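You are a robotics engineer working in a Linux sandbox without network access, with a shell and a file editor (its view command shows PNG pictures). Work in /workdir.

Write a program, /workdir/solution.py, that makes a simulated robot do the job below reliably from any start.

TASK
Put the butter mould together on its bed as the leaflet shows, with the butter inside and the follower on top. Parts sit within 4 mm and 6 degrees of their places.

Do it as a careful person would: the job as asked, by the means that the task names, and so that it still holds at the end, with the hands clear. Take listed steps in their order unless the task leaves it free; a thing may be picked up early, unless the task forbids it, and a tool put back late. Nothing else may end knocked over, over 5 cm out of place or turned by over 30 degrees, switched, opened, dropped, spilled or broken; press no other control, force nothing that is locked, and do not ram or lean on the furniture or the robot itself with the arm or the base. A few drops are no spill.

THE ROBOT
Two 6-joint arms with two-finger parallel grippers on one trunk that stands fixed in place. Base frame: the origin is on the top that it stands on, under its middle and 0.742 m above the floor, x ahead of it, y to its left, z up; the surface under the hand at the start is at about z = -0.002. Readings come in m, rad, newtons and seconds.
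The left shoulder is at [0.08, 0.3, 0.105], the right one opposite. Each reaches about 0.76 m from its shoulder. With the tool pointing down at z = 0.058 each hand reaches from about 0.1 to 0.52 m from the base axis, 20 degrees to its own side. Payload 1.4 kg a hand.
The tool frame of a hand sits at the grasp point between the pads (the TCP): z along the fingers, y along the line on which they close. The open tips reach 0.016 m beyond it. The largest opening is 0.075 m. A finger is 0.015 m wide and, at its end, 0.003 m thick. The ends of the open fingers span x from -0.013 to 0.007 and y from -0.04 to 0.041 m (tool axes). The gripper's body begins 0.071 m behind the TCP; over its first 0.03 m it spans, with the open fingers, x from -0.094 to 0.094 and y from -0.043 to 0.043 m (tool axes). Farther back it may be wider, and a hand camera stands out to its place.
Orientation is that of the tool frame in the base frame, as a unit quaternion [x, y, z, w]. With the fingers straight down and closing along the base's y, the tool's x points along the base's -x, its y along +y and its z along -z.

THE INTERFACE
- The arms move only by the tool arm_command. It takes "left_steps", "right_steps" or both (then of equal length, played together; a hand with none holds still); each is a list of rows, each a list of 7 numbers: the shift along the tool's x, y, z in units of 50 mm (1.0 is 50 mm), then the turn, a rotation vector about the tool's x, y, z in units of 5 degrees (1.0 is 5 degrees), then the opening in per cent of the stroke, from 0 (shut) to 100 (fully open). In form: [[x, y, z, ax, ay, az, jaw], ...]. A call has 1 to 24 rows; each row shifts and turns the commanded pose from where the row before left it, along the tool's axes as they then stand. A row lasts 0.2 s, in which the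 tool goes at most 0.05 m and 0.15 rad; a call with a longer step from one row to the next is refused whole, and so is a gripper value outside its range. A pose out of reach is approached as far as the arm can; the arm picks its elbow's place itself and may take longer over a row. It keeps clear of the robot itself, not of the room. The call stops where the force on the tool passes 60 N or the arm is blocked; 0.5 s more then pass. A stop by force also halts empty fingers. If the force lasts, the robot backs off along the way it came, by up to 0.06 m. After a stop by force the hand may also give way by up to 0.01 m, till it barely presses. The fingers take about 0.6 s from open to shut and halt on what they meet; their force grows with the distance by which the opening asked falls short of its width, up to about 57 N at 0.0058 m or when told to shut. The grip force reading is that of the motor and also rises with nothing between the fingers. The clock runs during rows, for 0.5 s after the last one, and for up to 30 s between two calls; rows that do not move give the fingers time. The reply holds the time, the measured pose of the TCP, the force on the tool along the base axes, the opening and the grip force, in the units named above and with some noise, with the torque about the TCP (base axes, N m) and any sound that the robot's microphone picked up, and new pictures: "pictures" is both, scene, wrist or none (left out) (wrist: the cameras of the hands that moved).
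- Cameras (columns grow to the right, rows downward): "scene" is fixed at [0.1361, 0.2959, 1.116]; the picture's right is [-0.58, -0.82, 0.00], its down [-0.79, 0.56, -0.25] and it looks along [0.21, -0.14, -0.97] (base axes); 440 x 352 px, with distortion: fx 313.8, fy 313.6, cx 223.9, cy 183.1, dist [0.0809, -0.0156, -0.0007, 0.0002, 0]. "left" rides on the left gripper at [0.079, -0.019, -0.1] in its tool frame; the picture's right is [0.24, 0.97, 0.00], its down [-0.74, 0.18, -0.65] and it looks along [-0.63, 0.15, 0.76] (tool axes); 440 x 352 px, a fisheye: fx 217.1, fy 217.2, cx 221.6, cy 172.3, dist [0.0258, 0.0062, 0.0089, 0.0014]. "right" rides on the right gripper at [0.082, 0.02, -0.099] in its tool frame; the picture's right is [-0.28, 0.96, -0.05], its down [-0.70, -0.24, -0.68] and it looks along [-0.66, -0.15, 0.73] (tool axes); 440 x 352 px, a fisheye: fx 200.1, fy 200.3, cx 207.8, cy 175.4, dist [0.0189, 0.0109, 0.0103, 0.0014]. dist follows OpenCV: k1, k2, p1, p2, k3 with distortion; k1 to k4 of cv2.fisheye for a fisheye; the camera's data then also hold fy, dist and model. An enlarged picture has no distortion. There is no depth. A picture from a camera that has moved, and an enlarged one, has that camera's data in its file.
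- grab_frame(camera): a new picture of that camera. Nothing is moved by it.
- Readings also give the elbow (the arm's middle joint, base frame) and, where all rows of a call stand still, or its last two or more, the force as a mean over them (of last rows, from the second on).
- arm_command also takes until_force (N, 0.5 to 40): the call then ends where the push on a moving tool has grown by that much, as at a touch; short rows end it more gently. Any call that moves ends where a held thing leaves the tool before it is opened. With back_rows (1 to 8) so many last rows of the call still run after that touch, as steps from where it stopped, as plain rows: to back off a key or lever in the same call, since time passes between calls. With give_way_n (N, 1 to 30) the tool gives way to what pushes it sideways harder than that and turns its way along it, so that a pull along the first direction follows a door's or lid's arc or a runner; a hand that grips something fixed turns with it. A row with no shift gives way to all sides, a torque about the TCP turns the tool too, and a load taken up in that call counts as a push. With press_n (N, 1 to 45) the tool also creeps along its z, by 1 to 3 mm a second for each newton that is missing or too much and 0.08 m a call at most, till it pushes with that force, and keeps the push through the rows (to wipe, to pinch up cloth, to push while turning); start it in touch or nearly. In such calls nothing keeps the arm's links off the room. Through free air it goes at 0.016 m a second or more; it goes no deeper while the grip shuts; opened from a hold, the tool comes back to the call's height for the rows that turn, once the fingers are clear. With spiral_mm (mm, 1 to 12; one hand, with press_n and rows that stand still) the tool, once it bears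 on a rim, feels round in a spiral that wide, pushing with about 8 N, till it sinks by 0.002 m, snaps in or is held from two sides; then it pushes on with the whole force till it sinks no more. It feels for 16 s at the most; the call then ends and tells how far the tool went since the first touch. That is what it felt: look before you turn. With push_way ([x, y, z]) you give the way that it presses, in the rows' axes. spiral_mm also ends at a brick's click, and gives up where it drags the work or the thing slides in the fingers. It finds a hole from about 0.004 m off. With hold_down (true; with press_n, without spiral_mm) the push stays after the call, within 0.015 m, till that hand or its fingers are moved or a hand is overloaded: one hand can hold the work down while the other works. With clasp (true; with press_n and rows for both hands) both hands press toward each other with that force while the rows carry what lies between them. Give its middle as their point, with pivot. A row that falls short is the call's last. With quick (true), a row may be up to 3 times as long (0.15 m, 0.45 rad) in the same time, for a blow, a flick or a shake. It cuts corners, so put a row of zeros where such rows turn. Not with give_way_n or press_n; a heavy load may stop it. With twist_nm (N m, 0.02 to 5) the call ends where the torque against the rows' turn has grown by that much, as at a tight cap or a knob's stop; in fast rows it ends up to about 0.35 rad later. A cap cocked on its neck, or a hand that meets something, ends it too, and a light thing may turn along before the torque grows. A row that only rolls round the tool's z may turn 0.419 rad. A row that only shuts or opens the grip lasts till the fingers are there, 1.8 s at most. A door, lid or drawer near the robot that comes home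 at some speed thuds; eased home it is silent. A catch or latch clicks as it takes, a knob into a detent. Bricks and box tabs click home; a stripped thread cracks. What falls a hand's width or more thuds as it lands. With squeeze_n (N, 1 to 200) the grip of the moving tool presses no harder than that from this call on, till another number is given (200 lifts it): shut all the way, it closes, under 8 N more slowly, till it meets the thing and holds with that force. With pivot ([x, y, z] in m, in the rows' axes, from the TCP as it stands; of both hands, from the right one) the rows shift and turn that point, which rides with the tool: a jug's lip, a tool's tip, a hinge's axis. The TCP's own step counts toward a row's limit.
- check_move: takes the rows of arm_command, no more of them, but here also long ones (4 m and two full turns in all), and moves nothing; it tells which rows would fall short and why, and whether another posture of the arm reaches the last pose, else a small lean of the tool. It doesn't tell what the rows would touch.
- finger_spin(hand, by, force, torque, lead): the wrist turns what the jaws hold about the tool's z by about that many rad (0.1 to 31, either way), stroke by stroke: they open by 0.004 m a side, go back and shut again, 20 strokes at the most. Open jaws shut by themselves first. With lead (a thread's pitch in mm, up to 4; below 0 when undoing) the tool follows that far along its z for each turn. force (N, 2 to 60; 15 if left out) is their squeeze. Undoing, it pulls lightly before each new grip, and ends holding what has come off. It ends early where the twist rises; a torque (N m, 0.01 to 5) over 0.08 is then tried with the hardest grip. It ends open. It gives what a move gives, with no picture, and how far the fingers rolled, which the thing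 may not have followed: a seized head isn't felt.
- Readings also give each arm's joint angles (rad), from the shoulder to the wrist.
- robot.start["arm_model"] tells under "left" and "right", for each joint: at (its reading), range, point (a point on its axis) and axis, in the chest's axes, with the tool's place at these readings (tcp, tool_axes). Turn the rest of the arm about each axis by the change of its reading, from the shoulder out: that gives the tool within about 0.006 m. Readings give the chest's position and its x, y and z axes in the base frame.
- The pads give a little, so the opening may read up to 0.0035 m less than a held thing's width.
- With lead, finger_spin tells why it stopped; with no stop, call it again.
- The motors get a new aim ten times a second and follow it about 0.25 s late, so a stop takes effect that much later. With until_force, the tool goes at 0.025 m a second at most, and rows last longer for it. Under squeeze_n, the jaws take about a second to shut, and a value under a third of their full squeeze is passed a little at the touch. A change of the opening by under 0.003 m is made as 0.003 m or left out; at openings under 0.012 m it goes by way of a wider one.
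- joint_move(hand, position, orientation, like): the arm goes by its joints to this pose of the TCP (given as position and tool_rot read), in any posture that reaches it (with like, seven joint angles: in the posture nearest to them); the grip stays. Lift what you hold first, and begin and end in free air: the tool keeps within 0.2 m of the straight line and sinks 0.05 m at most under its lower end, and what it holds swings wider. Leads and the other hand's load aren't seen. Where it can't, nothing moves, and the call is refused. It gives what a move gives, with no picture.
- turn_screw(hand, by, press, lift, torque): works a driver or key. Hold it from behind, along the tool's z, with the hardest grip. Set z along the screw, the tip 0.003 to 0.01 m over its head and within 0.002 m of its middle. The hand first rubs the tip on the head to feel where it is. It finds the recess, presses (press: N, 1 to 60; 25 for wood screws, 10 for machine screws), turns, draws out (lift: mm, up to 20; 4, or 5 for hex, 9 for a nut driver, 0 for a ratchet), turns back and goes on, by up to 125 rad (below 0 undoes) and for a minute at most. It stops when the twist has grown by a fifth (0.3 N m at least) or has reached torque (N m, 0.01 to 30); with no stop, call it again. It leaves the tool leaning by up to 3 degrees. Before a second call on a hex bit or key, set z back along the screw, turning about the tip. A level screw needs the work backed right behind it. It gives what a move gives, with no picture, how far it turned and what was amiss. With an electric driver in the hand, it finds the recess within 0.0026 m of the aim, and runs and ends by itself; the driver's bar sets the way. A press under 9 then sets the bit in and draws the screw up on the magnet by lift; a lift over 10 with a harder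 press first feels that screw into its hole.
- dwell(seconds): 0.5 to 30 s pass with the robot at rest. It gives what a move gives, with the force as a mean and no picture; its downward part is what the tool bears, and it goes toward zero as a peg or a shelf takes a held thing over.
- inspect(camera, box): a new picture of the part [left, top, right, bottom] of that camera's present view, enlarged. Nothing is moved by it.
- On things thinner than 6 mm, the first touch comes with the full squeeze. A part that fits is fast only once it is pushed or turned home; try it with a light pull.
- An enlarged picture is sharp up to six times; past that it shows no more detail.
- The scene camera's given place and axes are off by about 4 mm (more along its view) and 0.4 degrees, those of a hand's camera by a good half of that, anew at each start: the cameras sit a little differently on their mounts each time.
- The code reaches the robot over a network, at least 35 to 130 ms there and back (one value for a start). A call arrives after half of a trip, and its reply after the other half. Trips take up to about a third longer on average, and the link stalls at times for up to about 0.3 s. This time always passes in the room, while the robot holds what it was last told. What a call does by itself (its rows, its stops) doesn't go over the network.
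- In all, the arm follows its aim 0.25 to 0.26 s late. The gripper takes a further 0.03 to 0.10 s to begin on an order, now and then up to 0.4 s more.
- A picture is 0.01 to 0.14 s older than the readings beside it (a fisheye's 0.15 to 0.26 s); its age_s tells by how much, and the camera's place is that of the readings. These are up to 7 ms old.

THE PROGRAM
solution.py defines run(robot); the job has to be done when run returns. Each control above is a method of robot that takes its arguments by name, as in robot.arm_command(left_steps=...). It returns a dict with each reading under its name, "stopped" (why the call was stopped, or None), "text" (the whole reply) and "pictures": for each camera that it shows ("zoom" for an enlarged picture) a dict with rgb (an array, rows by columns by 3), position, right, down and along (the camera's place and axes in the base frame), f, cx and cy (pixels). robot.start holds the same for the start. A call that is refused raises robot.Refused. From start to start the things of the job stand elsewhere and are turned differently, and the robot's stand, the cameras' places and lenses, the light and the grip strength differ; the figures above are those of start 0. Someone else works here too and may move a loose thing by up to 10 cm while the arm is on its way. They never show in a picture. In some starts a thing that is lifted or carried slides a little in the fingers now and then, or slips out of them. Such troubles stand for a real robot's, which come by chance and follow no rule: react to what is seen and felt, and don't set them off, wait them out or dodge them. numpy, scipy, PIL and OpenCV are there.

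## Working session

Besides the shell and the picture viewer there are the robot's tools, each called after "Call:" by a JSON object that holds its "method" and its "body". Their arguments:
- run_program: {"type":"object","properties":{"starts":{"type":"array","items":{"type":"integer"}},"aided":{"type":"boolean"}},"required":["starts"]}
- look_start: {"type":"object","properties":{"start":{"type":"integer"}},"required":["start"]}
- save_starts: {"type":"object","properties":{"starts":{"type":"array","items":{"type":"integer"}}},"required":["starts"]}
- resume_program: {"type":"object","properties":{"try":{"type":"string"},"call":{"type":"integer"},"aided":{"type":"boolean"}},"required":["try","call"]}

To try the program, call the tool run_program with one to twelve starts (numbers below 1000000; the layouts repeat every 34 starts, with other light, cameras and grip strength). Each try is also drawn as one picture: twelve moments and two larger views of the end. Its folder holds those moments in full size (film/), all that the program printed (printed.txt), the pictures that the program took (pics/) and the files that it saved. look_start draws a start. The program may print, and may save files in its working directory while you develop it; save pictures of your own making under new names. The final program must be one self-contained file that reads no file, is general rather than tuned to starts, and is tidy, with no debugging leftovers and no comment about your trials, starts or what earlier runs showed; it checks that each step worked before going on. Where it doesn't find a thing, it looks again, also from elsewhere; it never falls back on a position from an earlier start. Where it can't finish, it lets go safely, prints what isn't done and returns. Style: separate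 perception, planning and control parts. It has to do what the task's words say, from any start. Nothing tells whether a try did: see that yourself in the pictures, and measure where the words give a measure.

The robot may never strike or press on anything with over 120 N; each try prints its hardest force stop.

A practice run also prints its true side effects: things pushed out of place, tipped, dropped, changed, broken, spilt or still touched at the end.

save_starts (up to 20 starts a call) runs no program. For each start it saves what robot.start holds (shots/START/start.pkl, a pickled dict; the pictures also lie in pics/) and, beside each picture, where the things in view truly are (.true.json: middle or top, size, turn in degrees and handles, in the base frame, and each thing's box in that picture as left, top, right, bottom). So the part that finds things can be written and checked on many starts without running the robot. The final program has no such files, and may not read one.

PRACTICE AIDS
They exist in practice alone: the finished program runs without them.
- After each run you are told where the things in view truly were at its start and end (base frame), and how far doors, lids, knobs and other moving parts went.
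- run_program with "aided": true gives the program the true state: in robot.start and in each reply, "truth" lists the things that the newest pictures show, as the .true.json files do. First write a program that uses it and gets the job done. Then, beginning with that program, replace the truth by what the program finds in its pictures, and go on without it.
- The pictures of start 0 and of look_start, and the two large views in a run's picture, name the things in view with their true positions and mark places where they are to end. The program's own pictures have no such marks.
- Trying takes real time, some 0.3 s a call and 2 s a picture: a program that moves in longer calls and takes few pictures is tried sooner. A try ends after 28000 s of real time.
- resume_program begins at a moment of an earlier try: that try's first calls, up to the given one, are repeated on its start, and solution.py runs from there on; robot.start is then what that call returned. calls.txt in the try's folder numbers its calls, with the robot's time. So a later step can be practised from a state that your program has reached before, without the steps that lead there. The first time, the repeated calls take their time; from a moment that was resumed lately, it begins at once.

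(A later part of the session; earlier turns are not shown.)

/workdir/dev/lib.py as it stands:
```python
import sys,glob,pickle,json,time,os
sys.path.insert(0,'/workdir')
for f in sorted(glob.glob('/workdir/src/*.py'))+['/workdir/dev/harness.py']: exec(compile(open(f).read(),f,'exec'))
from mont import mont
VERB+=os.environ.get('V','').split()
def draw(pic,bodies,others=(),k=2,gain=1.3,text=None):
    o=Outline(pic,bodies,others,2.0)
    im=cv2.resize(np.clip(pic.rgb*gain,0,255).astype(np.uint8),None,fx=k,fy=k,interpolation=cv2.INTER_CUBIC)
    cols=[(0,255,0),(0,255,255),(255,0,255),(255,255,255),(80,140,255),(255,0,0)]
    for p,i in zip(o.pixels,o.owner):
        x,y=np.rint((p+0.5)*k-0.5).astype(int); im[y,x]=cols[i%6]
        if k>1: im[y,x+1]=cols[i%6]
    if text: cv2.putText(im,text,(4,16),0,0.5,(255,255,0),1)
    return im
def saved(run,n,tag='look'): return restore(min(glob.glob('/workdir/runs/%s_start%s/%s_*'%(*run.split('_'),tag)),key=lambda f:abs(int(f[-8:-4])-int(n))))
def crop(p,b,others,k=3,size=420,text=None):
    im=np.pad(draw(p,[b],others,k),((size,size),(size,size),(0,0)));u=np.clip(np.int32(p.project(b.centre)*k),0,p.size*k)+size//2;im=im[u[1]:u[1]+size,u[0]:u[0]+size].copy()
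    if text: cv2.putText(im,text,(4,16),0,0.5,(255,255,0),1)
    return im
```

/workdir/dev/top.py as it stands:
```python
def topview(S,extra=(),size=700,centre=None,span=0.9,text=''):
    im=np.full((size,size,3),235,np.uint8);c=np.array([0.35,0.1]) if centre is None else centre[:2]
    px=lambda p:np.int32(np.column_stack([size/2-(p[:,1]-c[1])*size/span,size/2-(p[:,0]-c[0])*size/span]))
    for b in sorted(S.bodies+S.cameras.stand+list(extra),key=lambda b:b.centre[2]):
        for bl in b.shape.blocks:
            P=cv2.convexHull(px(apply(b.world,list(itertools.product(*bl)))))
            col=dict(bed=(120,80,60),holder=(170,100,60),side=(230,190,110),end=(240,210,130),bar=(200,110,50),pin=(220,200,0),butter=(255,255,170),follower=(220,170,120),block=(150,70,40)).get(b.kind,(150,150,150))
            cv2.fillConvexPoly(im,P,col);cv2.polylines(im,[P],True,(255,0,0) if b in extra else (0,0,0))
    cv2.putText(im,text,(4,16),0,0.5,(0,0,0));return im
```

```bash
cd /workdir && cat src/h_route.py
```

```text
APPROACH = 0.05         # from how far back along the fingers a hand comes in
FINGER_GAP = 0.004      # the least room between an open finger and the part
PAD = shift(0.001, 0, -0.008)


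def grips(kit, kind, figure, need=0):
    """Ways to hold a part: tool poses in its frame, the widths between the pads, and costs.

    Each fan of grips is given by the middle of the pads, the closing axis, the width along that, the usual
    direction of the fingers, the degrees that they may swing either way about the axis, and a cost.
    A need of 1 adds awkward grips for parts that lie far off or hemmed in, and 2 those for overturned parts.
    """
    x, y, z = np.eye(3)
    knob = [np.array([np.sin(a), np.cos(a), 0]) for a in np.arange(6) * np.pi / 6]
    fans = {
        "side": [((along, 0, 44), y, 16, -z, 70, abs(along) / 80) for along in (0, -25, 25)],
        "end": [((along, 0, 41), y, 12, -z, 60, abs(along) / 60) for along in (0, -8, 8)],
        "bar": [((-1, 0, 12), y, 26, -z, 60, 0), ((-5, 0, 14), y, 26, -z, 60, 0.2), ((36, 0, 10), y, 18, -z, 50, 0.8),
                ((0, 0, 23), x, 24, -z, 70, 0.8)],
        "pin": [((0, 0, 0), y, 18, -z, 120, 0)],
        "butter": [((0, 0, height), y, 53, -z, 40, cost) for height, cost in ((36, 0), (40, 0.1), (43, 0.4))],
        "follower": [((0, 0, 45), axis, 30, -z, 60, 0) for axis in knob],
        "block": [((along, 0, 0), axis, width, -x, 130, along / 50) for along in (0, 20) for axis, width in ((y, 44), (z, 32))],
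    }[kind] + (need > 0) * {
        "side": [((along, 0, 48), y, 16, -z, 70, 1.5) for along in (-55, 55)],
        "end": [((along, 0, 43), y, 12, -z, 70, 1) for along in (-18, 18)],
        "bar": [((along, 0, 10), y, 18, -z, 60, 1.2) for along in (60, 85)],
        "pin": [((0, 0, -22), z, 60, x, 0, 2), ((0, 0, -24), y, 7, x, 40, 2)],
        "butter": [((along, 0, 28), y, 53, -z, 70, 0.8 + along / 10) for along in (0, 10, 20)],
        "follower": [((0, 0, 45), axis, 30, -z, 120, 1) for axis in knob],
    }.get(kind, []) + (need > 1) * {
        "side": [((along, 0, 33), z, 66, y, 170, (along / 45) ** 2) for along in (0, -30, 30, -72, 72)]
                + [((along, 0, 20), y, 16, z, 60, abs(along) / 40) for along in (0, -55, 55)]
                + [((sign * 85, 0, 33), y, 16, -sign * x, 80, 3) for sign in (-1, 1)],
        "end": [((along, 0, 29), z, 58, y, 170, 0) for along in (0, 12, 24)] + [((22, 0, 29), y, 12, -x, 60, 0), ((0, 0, 12), x, 68.4, y, 60, 1)],
        "bar": [((along, 0, 6), axis, width, usual, 170, 0) for along in (40, 70, 100) for axis, width, usual in ((y, 18, z), (z, 12, y))]
               + [((0, 0, 11), y, 26, z, 120, 0), ((0, 0, 12), z, 24, y, 170, 0)],
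        "pin": [((0, 0, -38), y, 7, x + z, 50, 0)],
        "butter": [((along, 0, 23), axis, width, -x, 130, along / 10) for along in (0, 20) for axis, width in ((y, 53), (z, 46))],
        "follower": [((along, 0, 7), y, 55.8, z, 170, along / 40) for along in (0, 30)] + [((36, 0, 9), z, 18, -x, 120, 1)],
    }.get(kind, [])
    if need and kind in ("side", "end", "butter"):       # a shallow pinch, askew to the faces, reaches farthest
        width, top = np.ptp(kit.shapes[kind].blocks[0, 1:], axis=1) / kit.mm
        for skew in np.array([-19, -10, 10, 19] + [-27, 27] * (kind == "side")) * DEG:
            depth, tilted = 12 if kind == "butter" else 9, turn(x=skew)[:3, :3]
            middle = (top - depth - width / 2 * np.tan(abs(skew))) * z + 8 * tilted[:, 2]
            fans.append((middle, tilted[:, 1], width / np.cos(skew) + depth * np.sin(abs(skew)), -tilted[:, 2], 40, 1.5 + 18 * skew ** 2))
    found = []
    for middle, axis, width, usual, swing, cost in fans:
        balls = figure.hand_balls(width * kit.mm + 0.014)
        for degrees, flip in itertools.product(range(-swing, swing + 1, 5 if kind == "pin" else 10), (1, -1)):
            along, closing = apply(turn(*axis * degrees * DEG), unit(usual)), flip * axis
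            grip = pose(np.column_stack([np.cross(closing, along), closing, along]), np.multiply(middle, kit.mm)) @ PAD
            grip = grip @ shift(z=-0.002 if kind == "pin" else -0.003 * (axis is z))
            gaps = gaps_to(kit.shapes[kind].blocks, apply(grip, balls[:, :3])) - balls[:, 3]
            twin = flip < 0 and kind == "pin" and axis is y
            if not twin and width * kit.mm < WIDEST - 0.003 and (gaps > np.where(balls[:, 2] < -0.07, 0.004, -0.004)).all():
                found.append((grip, width * kit.mm, cost))
    return found


def pokes(part, point, way, figure):
    """Ways to push a part with shut fingers near a point of it, in the form that grips() gives."""
    balls, found, level = figure.hand_balls(0.0), [], pose(part.local[:3, :3].T, point)
    for tilt, side, roll in itertools.product((0, 15, 30, 45, 58), range(0, 360, 30), range(0, 360, 45)):
        tool = level @ turn(z=side * DEG) @ turn(y=np.pi - tilt * DEG) @ turn(z=(roll - side) * DEG) @ shift(-0.002, 0, -0.013)
        for back in np.arange(0, 0.012, 0.0005) if tilt or not side else ():
            poke = shift(*(-back * way)) @ tool
            gaps = gaps_to(part.shape.blocks, apply(poke, balls[:, :3])) - balls[:, 3]
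            if gaps.min() > 0:
                found += [(poke, 0.0, 100 * back)] * bool(balls[gaps < 0.004, 2].min(initial=0) > -0.03)
                break
    return found


class Spot:
    """A place for a part. The track leads from a pose in free air to the one at which it is let go."""

    def __init__(self, track, cost=0.0):
        self.track, self.cost = np.array(track), cost


def from_above(where, cost=0.0):
    return Spot([shift(z=0.04) @ where, shift(z=0.008) @ where, where], cost)


def corner_first(kit, half, depth, short, press, roll, pitch, sx, sy):
    """Into a tight recess: one corner dips in, finds the recess's corner, and the part is righted."""
    corner = kit.at(sx * half[0], sy * half[1])
    steps = [(-3, -3.2, depth + 18, 1, 1), (-3, -3.2, depth + 4, 1, 1), (-3, -3.2, depth - 2.3, 1, 1), (2, -3.2, depth - 2.3, 1, 1),
             (2, -2, depth - 2.3, 1, 0), (0.5, press, depth - 2.6, 1, 0), (0, press, depth - 5.5, 0.8, 0),
             (0, press / 2, depth - 7, 0, 0), (0, 0.4, short, 0, 0)]
    return [corner @ kit.at(sx * x, sy * y, z) @ turn(-sy * roll * a * DEG, sx * pitch * b * DEG) @ inverse(corner)
            for x, y, z, a, b in steps]


def ways_in(kit, kind, seat, start=130):
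    """The spots by which a part can go into its seat; a bar may start fewer mm out, if it is part way in."""
    if kind in ("side", "end", "follower"):
        sizes = dict(side=((105, 8), 8, 0, 3, 14, 1.5), end=((34.2, 6), 58, 1, 2, 14, 4), follower=((50.4, 27.9), 12, 2, 1.5, 4, 2.5))[kind]
        ways = [(corner_first(kit, *sizes, sx, sy), 0.3 * (kind == "side" and sy > 0)) for sx in (-1, 1) for sy in (-1, 1)]
    elif kind == "bar":
        mouth, angles = kit.at(20, 0, 7), [(0, 0)] + [(5, 0), (3, -6), (3, 6)] * (start > 120)
        ways = [([mouth @ turn(y=slope * np.sign(share) * DEG, z=swerve * share * DEG) @ inverse(mouth) @ kit.at(-min(out, start), 0, 1.2)
                  for out, share in ((130, 2.8), (120, 1.3), (95, 0.6), (max(short, 48), 0), (short, 0))], cost + slope / 8 + abs(swerve) / 4)
                for short, cost in ((0, 0), (16, 0.8), (30, 1.0), (62, 5)) for slope, swerve in angles if short < max(start - 15, 1)]
    elif kind == "pin":
        mouth = kit.at(z=-14)
        ways = [([mouth @ turn(x=-1.5 * DEG * (out > 0)) @ inverse(mouth) @ kit.at(z=out) for out in (64, 49, 34, short)], cost)
                for short, cost in ((0, 0), (10, 0.3), (20, 0.7), (28, 1.2))]
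    else:
        ways = [([kit.at(z=out) for out in (76, 63, 50, short)], (short - 20) / 15) for short in (20, 24, 28, 32, 36)]
    return [Spot(seat @ np.array(track), cost) for track, cost in ways]


class Leg:
    """One carry or push: the arm, its grip in the part's frame, the width of that, and where the part goes.

    If the other hand is to take the part there, in the air, the relay is the leg of that hand.
    """

    def __init__(self, part, limb, grip, width, spot, cost, relay=None):
        self.part, self.limb, self.grip, self.width, self.spot, self.cost, self.relay = part, limb, grip, width, spot, cost, relay

    def postures(self, track):
        tools = track[[0, -1, -1]] @ self.grip
        tools[-1] = tools[-1] @ shift(z=-APPROACH)
        return list(self.limb.kin.solve(tools))


class Router:
    """Finds the best way to bring a part to one of some spots, setting it down on the way if need be."""

    LEG_COST, UNCHECKED = 2.5, 0.25

    def __init__(self, scene, part, ways, whim=0):
        """A whim above zero shuffles the costs, so that a route that has failed is not taken again."""
        self.scene, self.part, self.limbs = scene, part, list(scene.cameras.limbs.values())
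        self.random, self.whim = np.random.default_rng(whim), min(whim, 3) / 2
        self.rooms = [Room(scene, limb, part) for limb in self.limbs]
        self.loose = [body for body in self.rooms[0].bodies if body is not scene.bed and Mould(scene).entered(body)[0] is None]
        self.holder = next((limb for limb in self.limbs if limb.held is part), None)
        if self.holder:
            ways.append((inverse(part.local), self.holder.stance.opening, np.inf))
        self.grips, self.widths, self.grip_costs = (np.array(column) for column in zip(*ways))
        self.grip_costs = self.grip_costs + self.whim * self.random.random(len(ways))
        self.turns = scene.kit.symmetries(part.kind) if self.widths.any() else np.eye(4)[None]

    def costs(self, track, exact):
        """For each arm, like turn of the part and grip, the cost of leading the part along the track."""
        tools = track[:, None, None] @ self.turns[:, None] @ self.grips
        out = np.full((2,) + tools.shape[1:3], np.inf)
        usable = np.nonzero(tools[-1, :, :, 2, 2] < -0.3)
        tools = np.concatenate([tools[:, usable[0], usable[1]], tools[-1:, usable[0], usable[1]] @ shift(z=-APPROACH)])
        for room, costs in zip(self.rooms, out):
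            q = room.limb.kin.solve(tools)
            margin = room.margin(q).min(0)
            cost = 1.5 * shortfall(margin, 0.25) + 0.7 * np.arccos(np.minimum(-tools[-1, :, 2, 2], 1)) ** 2
            cost += sum(1.5 * np.exp(-(norm(q - posture).min(0) / 0.3) ** 2) for posture in room.limb.setbacks)
            cost[(margin < (0.0 if self.holder else 0.04)) | (np.ptp(q, axis=0).max(1, initial=0) > 1.3)] = np.inf
            for width in np.unique(self.widths) if exact else ():
                some = np.flatnonzero(np.isfinite(cost) & (self.widths[usable[1]] == width))
                if len(some):
                    cost[some] += self.crowding(room, q[:, some], width)
            costs[usable] = cost
        return out

    @staticmethod
    def crowding(room, q, width):
        shut = room.clearance(q[:-2:1 + (len(q) > 7)].reshape(-1, 6), width)[0].reshape(-1, q.shape[1])
        gap, out = (values.reshape(2, -1) for values in room.clearance(q[-2:].reshape(-1, 6), min(width + 2 * FINGER_GAP, WIDEST)))
        close, loose = np.minimum(shut.min(0), gap[0]), np.minimum(shut[0], gap[1])
        cost = 3 * shortfall(close, 0.007) + 1.5 * shortfall(loose, 0.016) + out.max(0)
        return np.where((close > -0.005) & (loose > 0), cost, np.inf)

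    def pick_ups(self, source):
        """The costs of coming to hold the part; source is the track out of where it lies."""
        if not self.holder:
            return self.costs(source, True) + self.grip_costs
        costs = np.full((2, len(self.turns), len(self.grips)), np.inf)
        costs[self.limbs.index(self.holder), 0, -1] = 0
        return costs

    def best(self, source, goals, direct=True):
        """The first leg of the cheapest route, or None."""
        first = self.pick_ups(source)
        if not goals or np.isinf(first).all():
            return None
        leg = self.search(first, goals, [])
        if not direct and (not leg or leg.cost > first.min() + self.LEG_COST + 1):
            rest = self.scene.kit.rests(self.part.kind)[0]
            leg = self.search(first, goals, rest_spots(self.scene, self.part, rest, self.random)) or leg
        return leg

    def search(self, first, goals, rests):
        spots = [Spot(spot.track, spot.cost + self.whim * self.random.random()) for spot in goals + rests]
        checked = {}
        table = np.array([self.costs(spot.track, False).min(1).ravel() + spot.cost for spot in spots])
        table[len(goals):] += self.UNCHECKED
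        for _ in range(150):
            route, cost = self.cheapest(first.min(1).ravel(), table, len(goals))
            if not np.isfinite(cost):
                return None
            if all(i in checked for _, i in route):
                (arm, grip), i = divmod(route[0][0], len(self.grips)), route[0][1]
                taken, put = (self.turns[costs[arm, :, grip].argmin()] for costs in (first, checked[i]))
                spot = Spot(spots[i].track @ put @ inverse(taken))
                debug("route", self.part.kind, cost, len(spots), len(checked), [(*divmod(g, len(self.grips)), i) for g, i in route])
                return Leg(self.part, self.limbs[arm], taken @ self.grips[grip], self.widths[grip], spot, cost)
            for i in {i for _, i in route} - set(checked):
                checked[i] = self.costs(spots[i].track, True)
                table[i] = checked[i].min(1).ravel() + spots[i].cost + self.obstruction(spots[i])
        return None

    def obstruction(self, spot):
        """A cost for loose things in the part's own way."""
        points = np.concatenate([apply(where, dots(self.part.shape, 0.015)) for where in spot.track])
        return 3 * shortfall(gaps_between(self.loose, points).min(), 0.005)

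    def cheapest(self, holding, table, goals):
        """The cheapest chain of (arm and grip, spot) that ends on one of the first spots, and its cost."""
        chains, best = [[] for _ in holding], ([], np.inf)
        for _ in range(4):
            totals = holding + table
            holds, arrivals = totals.argmin(1), totals.min(1)
            goal = arrivals[:goals].argmin()
            if arrivals[goal] < best[1]:
                best = chains[holds[goal]] + [(holds[goal], goal)], arrivals[goal]
            if len(table) == goals:
                break
            onward = arrivals[goals:, None] + table[goals:] + np.tile(self.grip_costs, 2) + self.LEG_COST
            chains = [chains[holds[i]] + [(holds[i], i)] for i in onward.argmin(0) + goals]
            holding = onward.min(0)
        return best


class Relay:
    """Plans how an overturned part is picked up and passed to the other hand, which takes it from its top."""

    COST = 5.0

    def __init__(self, scene, part, figure, whim):
        self.scene, self.part, self.figure = scene, part, figure
        self.giver, self.taker = (Router(scene, part, grips(scene.kit, part.kind, figure, need), whim) for need in (2, 1))
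        self.takes = (self.taker.turns[:, None] @ self.taker.grips).reshape(-1, 4, 4)
        self.widths = np.tile(self.taker.widths, len(self.taker.turns))
        self.take_costs = self.taker.grip_costs + 1.5 * slants(scene.kit, part.kind, self.taker.grips) ** 4
        self.take_costs[np.abs(self.taker.grips[:, 2, 1]) > 0.01] = np.inf

    @staticmethod
    def crowding(apart, radii, others):
        """A cost from the distances between two sets of balls; the larger they are, the more room they need."""
        gap = (apart - 1.35 * (radii[:, None] + others)).min((-2, -1))
        return np.where(gap > 0.002, 3 * shortfall(gap, 0.02), np.inf)

    def pair_costs(self, grip):
        """For one grip of the giving hand, the cost of having the other hand at each of its own."""
        mine, costs = self.figure.hand_balls(self.giver.widths[grip] + 0.008), np.zeros(len(self.takes))
        for width in np.unique(self.widths):
            balls, takes = self.figure.hand_balls(min(width + 0.016, WIDEST)), self.takes[self.widths == width]
            centres = balls[:, :3] @ takes[:, :3, :3].swapaxes(1, 2) + takes[:, None, :3, 3]
            apart = cdist(centres.reshape(-1, 3), apply(self.giver.grips[grip], mine[:, :3]))
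            costs[self.widths == width] = self.crowding(apart.reshape(len(takes), len(balls), -1), balls[:, 3], mine[:, 3])
        return costs

    def meeting_places(self):
        """Poses of the part between the arms, with costs: it is best held low, free and not over the bed."""
        random, points, bodies = self.giver.random, dots(self.part.shape), self.giver.rooms[0].bodies
        for rotation in Rotation.random(500, random).as_matrix():
            middle = random.uniform((0.2, -0.14, 0.08), (0.46, 0.14, 0.2))
            where = pose(rotation, middle) @ shift(*-self.part.shape.centre)
            gap = min(gaps_between(bodies, apply(where, points)).min(), apply(where, points)[:, 2].min())
            if gap > 0.04:
                yield where, 8 * middle[2] + 1.5 * shortfall(gaps_between([self.scene.bed], middle[None] * (1, 1, 0))[0], 0.08)

    def best(self, source):
        first = self.giver.pick_ups(source)
        picks = first.min(1)
        some = np.argsort(picks.min(0))[:min(40, np.isfinite(picks.min(0)).sum())]
        pairs, options, legs = np.array([self.pair_costs(grip) for grip in some]), [], []
        for where, cost in self.meeting_places() if len(some) else ():
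            gives = (self.giver.costs(where[None], False)[:, 0] + picks)[:, some]
            takes = (self.taker.costs(where[None], False) + self.take_costs)[::-1].reshape(2, 1, -1)
            totals = gives[:, :, None] + pairs + takes + cost
            options.append((totals.min(), where, *np.unravel_index(totals.argmin(), totals.shape)))
        for cost, where, arm, grip, take in sorted(options, key=lambda option: option[0])[:30]:
            grip, rooms = some[grip], self.giver.rooms[::1 - 2 * arm]
            holds = (self.giver.grips[grip], self.giver.widths[grip]), (self.takes[take], self.widths[take])
            postures = [room.limb.kin.solve(where @ tool)[None] for room, (tool, _) in zip(rooms, holds)]
            (mine, radii), (theirs, others) = (room.balls(q, width) for room, q, (_, width) in zip(rooms, postures, holds))
            cost += self.crowding(cdist(mine[0], theirs[0]), radii, others) + self.COST
            cost += sum(10 * shortfall(gap[0], 0.03) + out[0] for gap, out in (room.clearance(q, WIDEST) for room, q in zip(rooms, postures)))
            taken = self.giver.turns[first[arm, :, grip].argmin()]
            spot, leg = Spot([where @ inverse(taken)] * 2), None
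            for room, (tool, width) in zip(rooms[::-1], holds[::-1]):
                leg = Leg(self.part, room.limb, taken @ tool, width, spot, cost, leg)
            legs += [leg] * bool(np.isfinite(cost))
        return min(legs, key=lambda leg: leg.cost, default=None)


def slants(kit, kind, tools):
    """For tool poses in a part's frame, how far from straight down they point when the part rests as usual."""
    ups = (kit.rests(kind)[0] @ kit.symmetries(kind))[:, 2, :3]
    return np.arccos(np.clip(-tools[..., :3, 2] @ ups.T, -1, 1).max(-1))


def rest_spots(scene, part, rest, random):
    """Free places on the table, in many headings, for a part that rests in the given way."""
    room, spots = Room(scene, scene.cameras.limbs["left"], part), []
    cells = scene.cells[::3, ::3].reshape(-1, 2)
    cells = cells[(room.outside(cells) < -0.02) & (cells[:, 0] > 0.12)]
    cells = random.permutation(np.pad(cells, ((0, 0), (0, 1)), constant_values=scene.level))
    cells = cells[(gaps_between(room.bodies, cells) > 0.015) & scene.is_bare(cells)]
    for degrees in range(0, 360, 15) if len(cells) else ():
        turned = turn(z=degrees * DEG) @ rest
        points = cells[:, None] + apply(turned, dots(part.shape))
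        gap = gaps_between(room.bodies, points.reshape(-1, 3)).reshape(len(cells), -1).min(1)
        free = np.flatnonzero((gap > 0.012) & (scene.is_bare(points).mean(1) > 0.9) & (room.outside(points).max(1) < 0.02))
        spots += [from_above(shift(*cells[i]) @ turned, shortfall(gap[i], 0.04)) for i in np.roll(free, degrees)[:24]]
    return spots


class Mould:
    """Tells how far the parts, as they were last seen, are in their seats."""

    def __init__(self, scene):
        self.scene = scene

    def seats(self, kind):
        return [self.scene.bed.local @ seat for seat in self.scene.kit.seats().get(kind, [])]

    def offset(self, part, seat):
        """The shift of a part's middle from its seat, in the seat's axes, and the angle between them."""
        turns = inverse(seat) @ part.world @ self.scene.kit.symmetries(part.kind)
        away = apply(inverse(seat), part.centre) - part.shape.centre
        away[2] = max(away[2], away[2] / 4)      # a part can only seem to lie below its seat
        return away, lean(turns[0]) if part.kind == "pin" else norm(rotvec(turns)).min()

    def sits(self, part):
        play = (0.6, 0.6, 1) if part.kind == "butter" else 1
        return part.parent is None and any(norm(away * play) < 3.2 * MM and angle < 5 * DEG
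                                           for away, angle in (self.offset(part, seat) for seat in self.seats(part.kind)))

    def entered(self, part):
        """The seat that a part is some way into and how far it is still out, or None and None."""
        way, depth = ((-1, 0, 0), 112) if part.kind == "bar" else (UP, dict(side=8, pin=42, follower=12).get(part.kind, 56))
        for seat in self.seats(part.kind):
            away, angle = self.offset(part, seat)
            if angle < 16 * DEG and -5 * MM < away @ way < depth * self.scene.kit.mm and norm(np.cross(away, way)) < 9 * MM:
                return seat, away @ way
        return None, None

    def litters(self, part):
        """Tells whether a part lies loose on the bed."""
        return self.entered(part)[0] is None and gaps_between([self.scene.bed], apply(part.world, dots(part.shape)) * (1, 1, 0)).min() < -0.003

    def free_seats(self, part):
        """The seats for a part that no other has entered."""
        taken = [self.entered(other)[0] for other in self.scene.of_kind(part.kind) if other is not part]
        return [seat for seat in self.seats(part.kind) if not any(np.array_equal(seat, other) for other in taken)]

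    def ways_in(self, part):
        kit, (seat, out) = self.scene.kit, self.entered(part)
        if part.kind == "bar" and seat is not None:
            return ways_in(kit, "bar", seat, out / kit.mm)
        return [spot for seat in self.free_seats(part) for spot in ways_in(kit, part.kind, seat)]

    def way_out(self, part):
        """The track by which a part comes free of where it is; a bar that is part way in stays there."""
        if part.kind == "pin" and abs(part.world[2, 2]) < 0.95:
            part.local = part.local @ turn(z=wrap(24 * np.arctan2(part.world[2, 1], part.world[2, 0])) / 24)
        seat, out = self.entered(part)
        if seat is None:
            return np.array([shift(z=0.035) @ part.world, part.world])
        rise = 0 if part.kind == "bar" else self.ways_in(part)[0].track[0, 2, 3] - seat[2, 3] - out
        return np.array([shift(z=rise) @ part.world, part.world])

    def undone(self):
        return [kind for kind in self.scene.kit.seats() if sum(map(self.sits, self.scene.of_kind(kind))) < len(self.seats(kind))]


class Planner:
    """Chooses the next carry or push."""

    DEAR = 8.0      # a route that costs more is worth improving by other means

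    def __init__(self, scene):
        self.scene, self.mould, self.whim = scene, Mould(scene), 0
        self.figure = scene.cameras.limbs["left"].figure

    def carry(self, part, goals, direct=False):
        """The first leg toward one of the goals; awkward means are weighed only where the plain ones do badly."""
        source, leg = self.mould.way_out(part), None
        for need in (0, 1):
            if not leg or leg.cost > self.DEAR - 1:
                router = Router(self.scene, part, grips(self.scene.kit, part.kind, self.figure, need), self.whim)
                leg = self.cheapest([leg, router.best(source, goals, direct)])
        if not direct and (not leg or leg.cost > self.DEAR + 3) and self.overturned(part):
            leg = self.cheapest([leg, Relay(self.scene, part, self.figure, self.whim).best(source)])
        return leg

    def overturned(self, part):
        """Tells whether a part lies, or is held, so that it cannot well be set down in the usual way."""
        down, limit = (np.eye(4), 60 * DEG) if part.parent else (turn(x=np.pi), 35 * DEG)
        return bool(slants(self.scene.kit, part.kind, inverse(part.local) @ down) > limit)

    @staticmethod
    def cheapest(legs):
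        return min(filter(None, legs), key=lambda leg: leg.cost, default=None)

    def push(self, part, point, way, track):
        """A leg that pushes a part, at one of its points and along one of its axes, through the poses of a track."""
        track = np.array([part.local @ shift(*(-0.008 * way))] * 2 + list(track))
        ways = pokes(part, point, way, self.figure)
        return Router(self.scene, part, ways, self.whim).best(track[:2], [Spot(track)]) if ways else None

    def push_home(self, part):
        seat, out = self.mould.entered(part)
        way = np.array([1.0, 0, 0]) if part.kind == "bar" else -UP * np.sign(part.local[2, 2])
        block = min(part.shape.blocks, key=lambda block: (way @ block).min())
        reach = out + (0 if part.kind in ("butter", "follower") else 2.5 * MM)
        track = [shift(*(seat[:3, 0] if part.kind == "bar" else -UP) * reach * share) @ part.local for share in (0.5, 1)]
        return self.push(part, block.mean(1) - way * np.ptp(block, axis=1) / 2, way, track)

    def free_spots(self, part, away_from=(), rest=None):
        """Places on the table for a thing, by default the same way up as it is now."""
        if rest is None:
            rest = pose(part.world[:3, :3])
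            rest = shift(*-apply(rest, part.shape.centre)[:2], -apply(rest, part.shape.corners)[:, 2].min()) @ rest
        spots = rest_spots(self.scene, part, rest, np.random.default_rng(self.whim))
        for spot, place in itertools.product(spots, away_from):
            spot.cost += 40 * shortfall(norm(spot.track[-1, :2, 3] - place[:2]), 0.2)
        return spots

    def clearing(self, part, goals, cost):
        """A loose thing that is much in the way of a part's route, and spots for it; or None."""
        scene, mould = self.scene, self.mould
        places = [part.centre] + [apply(seat, (-0.09, 0, 0)) for seat in mould.seats("bar") if "bar" in mould.undone()]
        loose = [body for body in scene.bodies if body.kind in scene.LOOSE and body is not part and mould.entered(body)[0] is None]
        near = np.array([part.centre] + [goal.track[0, :3, 3] for goal in goals])
        for other in sorted(loose, key=lambda body: gaps_between([body], near).min())[:3]:
            scene.bodies.remove(other)
            leg = self.carry(part, goals) if gaps_between([other], near).min() < 0.13 else None
            scene.bodies.append(other)
            if leg and leg.cost + 4 < cost:
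                spots = self.free_spots(other, places)
                first = self.carry(other, spots, True)
                if first and first.cost + leg.cost + 4 * (1 + (other.kind == "block")) < cost:
                    return first, spots
        return None

    def shove(self, part, cost):
        """A push along the table after which a part is much easier to pick up; or None."""
        router, found = Router(self.scene, part, grips(self.scene.kit, part.kind, self.figure, 1 + self.overturned(part))), []
        room, points = router.rooms[0], dots(part.shape, 0.012)

        def pick_up(where):
            return router.pick_ups(np.array([shift(z=0.035) @ where, where])).min()

        def crowded(track):
            return np.sum(np.maximum(0.002 - gaps_between(room.bodies, np.concatenate([apply(where, points) for where in track])), 0))

        worst = min(pick_up(part.local), cost) - 3
        inertia = 0.7 * (norm((apply(part.local, points) - part.centre)[:, :2]) ** 2).mean()
        ways = [way for way in np.vstack([np.eye(3), -np.eye(3)]) if abs(part.local[2, :3] @ way) < 0.5 and worst > 0]
        for block, way, aside, length in itertools.product(part.shape.blocks, ways, (0, -0.38, 0.38), (0.02, 0.045)):
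            point = block.mean(1) + (aside * np.cross(part.local[2, :3], way) - way / 2) * np.ptp(block, axis=1)
            lever, force = apply(part.local, point) - part.centre, unit(part.local[:3, :3] @ way * (1, 1, 0))
            spin = np.cross(lever, force)[2] / inertia + 1e-3
            hub = shift(*(part.centre + np.cross(UP, force) / spin))
            angle = length * spin / (1 + inertia * spin ** 2)
            track = [hub @ turn(z=angle * share) @ inverse(hub) @ part.local for share in (0.25, 0.5, 0.75, 1)]
            if abs(angle) < 0.8 and crowded(track) < 2 * crowded([part.local]) + 0.002 and pick_up(track[-1]) < worst:
                found.append((pick_up(track[-1]) + abs(angle), point, way, track))
        legs = []
        for after, point, way, track in sorted(found, key=lambda option: option[0])[:8]:
            leg = self.push(part, point, way, track)
            if leg and leg.cost + after < worst + 2:
                leg.cost += after
                legs.append(leg)
        return self.cheapest(legs)
```

```bash
cd /workdir && cp -r src /tmp/src_027 && cat dev/ed.py && cat dev/harness.py | head -70 && cat dev/look.py dev/stuck.py
```

```text
def sub(f,a,b,n=1):
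    f='/workdir/src/'+f if not f.startswith('/') else f
    s=open(f).read();assert s.count(a)>=1,('missing',f,a[:60]);assert n!=1 or s.count(a)==1,('many',f,a[:60]);open(f,'w').write(s.replace(a,b))
def between(f,a,b,new):
    f='/workdir/src/'+f if not f.startswith('/') else f
    s=open(f).read();assert s.count(a)==1,(s.count(a),a);i=s.index(a);j=s.index(b,i+len(a)) if b else len(s);open(f,'w').write(s[:i]+new+s[j:])

# ---------------- dev harness ----------------
import glob, pickle, time, os, json, io, traceback, zlib
np.set_printoptions(precision=2,suppress=True,linewidth=200)
_KITS={}
class _P(pickle.Pickler):
    def persistent_id(s,o):
        if isinstance(o,type) and globals().get(o.__name__) is o and o.__name__ not in('Rotation','ConvexHull'): return ('cls',o.__name__)
        if isinstance(o,Rec): return ('robot',)
        if s.kit is not None:
            if o is s.kit: return ('kit',float(o.scale))
            if isinstance(o,Shape):
                for k,v in s.kit.shapes.items():
                    if v is o: return ('shape',float(s.kit.scale),k)
    def reducer_override(s,o):
        if isinstance(o,Picture):
            d={k:v for k,v in o.__dict__.items() if k not in('smooth','ground')}
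            return (_PicMaker,(),d)
        return NotImplemented
class _PicMaker:
    def __setstate__(s,d):
        s.__dict__.update(d);s.smooth=cv2.GaussianBlur(s.rgb.astype(np.uint16)<<8,(0,0),0.7);s.__class__=Picture
class _U(pickle.Unpickler):
    def persistent_load(s,p):
        if p[0]=='cls': return globals()[p[1]]
        if p[0]=='robot': return REC
        if p[1] not in _KITS: _KITS[p[1]]=Kit(p[1])
        return _KITS[p[1]] if p[0]=='kit' else _KITS[p[1]].shapes[p[2]]
def save(path,o,kit=None):
    b=io.BytesIO();p=_P(b);p.kit=kit;p.dump(o);open(path,'wb').write(zlib.compress(b.getvalue(),1))
Limb.setbacks=[];Shape.hue=Hue(WHITE)
def restore(path):
    return _U(io.BytesIO(zlib.decompress(open(path,'rb').read()))).load()
class Rec:
    def __init__(s,robot,n=0):
        s.r=robot;s.start=robot.start;s.Refused=robot.Refused;s.n=n;s.t=robot.start.get('time',0);s.t0=time.time();s.log=open('log.txt','w',buffering=1);s.truths=[(0,robot.start.get('truth'))];s.k=0;s.wait=0
    def __getattr__(s,name):
        f=getattr(s.r,name)
        def call(**k):
            t=time.time();r=f(**k);s.n+=1;s.wait+=time.time()-t;s.t=r.get('time',s.t);s.last=r
            if r.get('truth'): s.truths.append((s.n,r['truth']))
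            if r.get('stopped'): debug('STOPPED',r['stopped'])
            if name=='arm_command' and any(w in r['text'] for w in ('short','reach','clear')): debug('TEXT',r['text'][:400].replace('\n',' | '))
            for key in r:
                if 'sound' in key and r[key]: debug('SOUND',r[key])
            return r
        return call
REC=None;VERB=[];QUIET={'ev','seek','leaf','top'}
def fmt(x):
    if isinstance(x,(float,np.floating)): return '%.2f'%x
    if isinstance(x,np.ndarray) and x.shape==(4,4): return '<%s>'%' '.join('%.1f'%v for v in [*x[:3,3]/MM,*rotvec(x)/DEG])
    if isinstance(x,(np.ndarray,tuple,list)): return '['+' '.join(fmt(v) for v in x)+']'
    return str(x)
def md(t): return np.asarray(t)/np.array([MM]*3+[DEG]*3)
def debug(tag,*a):
    if REC is None:
        if tag in VERB or 'all' in VERB: print(tag,*map(fmt,a))
    elif tag not in QUIET: print(REC.n,'%.0f'%(time.time()-REC.t0),tag,*map(fmt,a),file=REC.log)
def debug_save(tag,o,kit):
    if REC is not None: save('%s_%04d.pkl'%(tag,REC.n),o,kit)
# usage: look.py run_dir n1 n2 ...   (re-measures saved looks, draws overlays)
exec(open('/workdir/dev/lib.py').read())
VERB+=os.environ.get('V','').split();ims=[]
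for n in sys.argv[1:]:
    if '_' in n: RUN=n;continue
    S,b,limb,doubt,P=restore(min(glob.glob('runs/%s_start%s/look_*'%tuple(RUN.split('_'))),key=lambda f:abs(int(f[-8:-4])-int(n))))
    t=time.time();ok=S.measure(b,limb,doubt,P) if not os.environ.get('RAW') else 0;print(n,ok,'%.1fs'%(time.time()-t),fmt(inverse(S.bed.local)@b.world))
    row=[draw(p,[b]+[m for m in S.marks() if m is not b],S.bodies,1,text=n) for p in P]
    ims+=row+[row[0]*0]*(4-len(row))
mont(ims,4,'/tmp/a.png')
# stuck.py RUN n kind : why no route from a checkpoint
exec(open('/workdir/dev/lib.py').read());exec(open('/workdir/dev/top.py').read())
job=saved(sys.argv[1],sys.argv[2],'ck');S=job.scene;k=sys.argv[3]
for p in job.waiting(k):
    src=job.mould.way_out(p);goals=job.mould.ways_in(p);print(fmt(p.world),len(goals),job.mould.entered(p)[1],'over',job.planner.overturned(p))
    for need in (0,1):
        R=Router(S,p,grips(S.kit,k,S.cameras.limbs['left'].figure,need));f=lambda c:'%d/%s'%(np.isfinite(c).sum(),fmt(c.min((1,2))))
        G=np.array([R.costs(g.track,True).min((1,2))+R.obstruction(g)+g.cost for g in goals]);G0=np.array([R.costs(g.track,False).min((1,2))+g.cost for g in goals])
        print(need,'src',f(R.costs(src,False)),f(R.costs(src,True)),'goals',fmt(G0),fmt(G))
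    rs=rest_spots(S,p,S.kit.rests(k)[0],np.random.default_rng(0));print('rests',len(rs))
im=topview(S);px=lambda p:(int(350-(p[1]-0.1)*700/.9),int(350-(p[0]-.35)*700/.9))
for c in S.cells[S.bare>.6]: cv2.circle(im,px(c),1,(0,200,0),-1)
for r in rs: cv2.circle(im,px(r.track[-1,:3,3]),2,(0,0,255),-1)
cv2.imwrite('/tmp/a.png',im[...,::-1])
```

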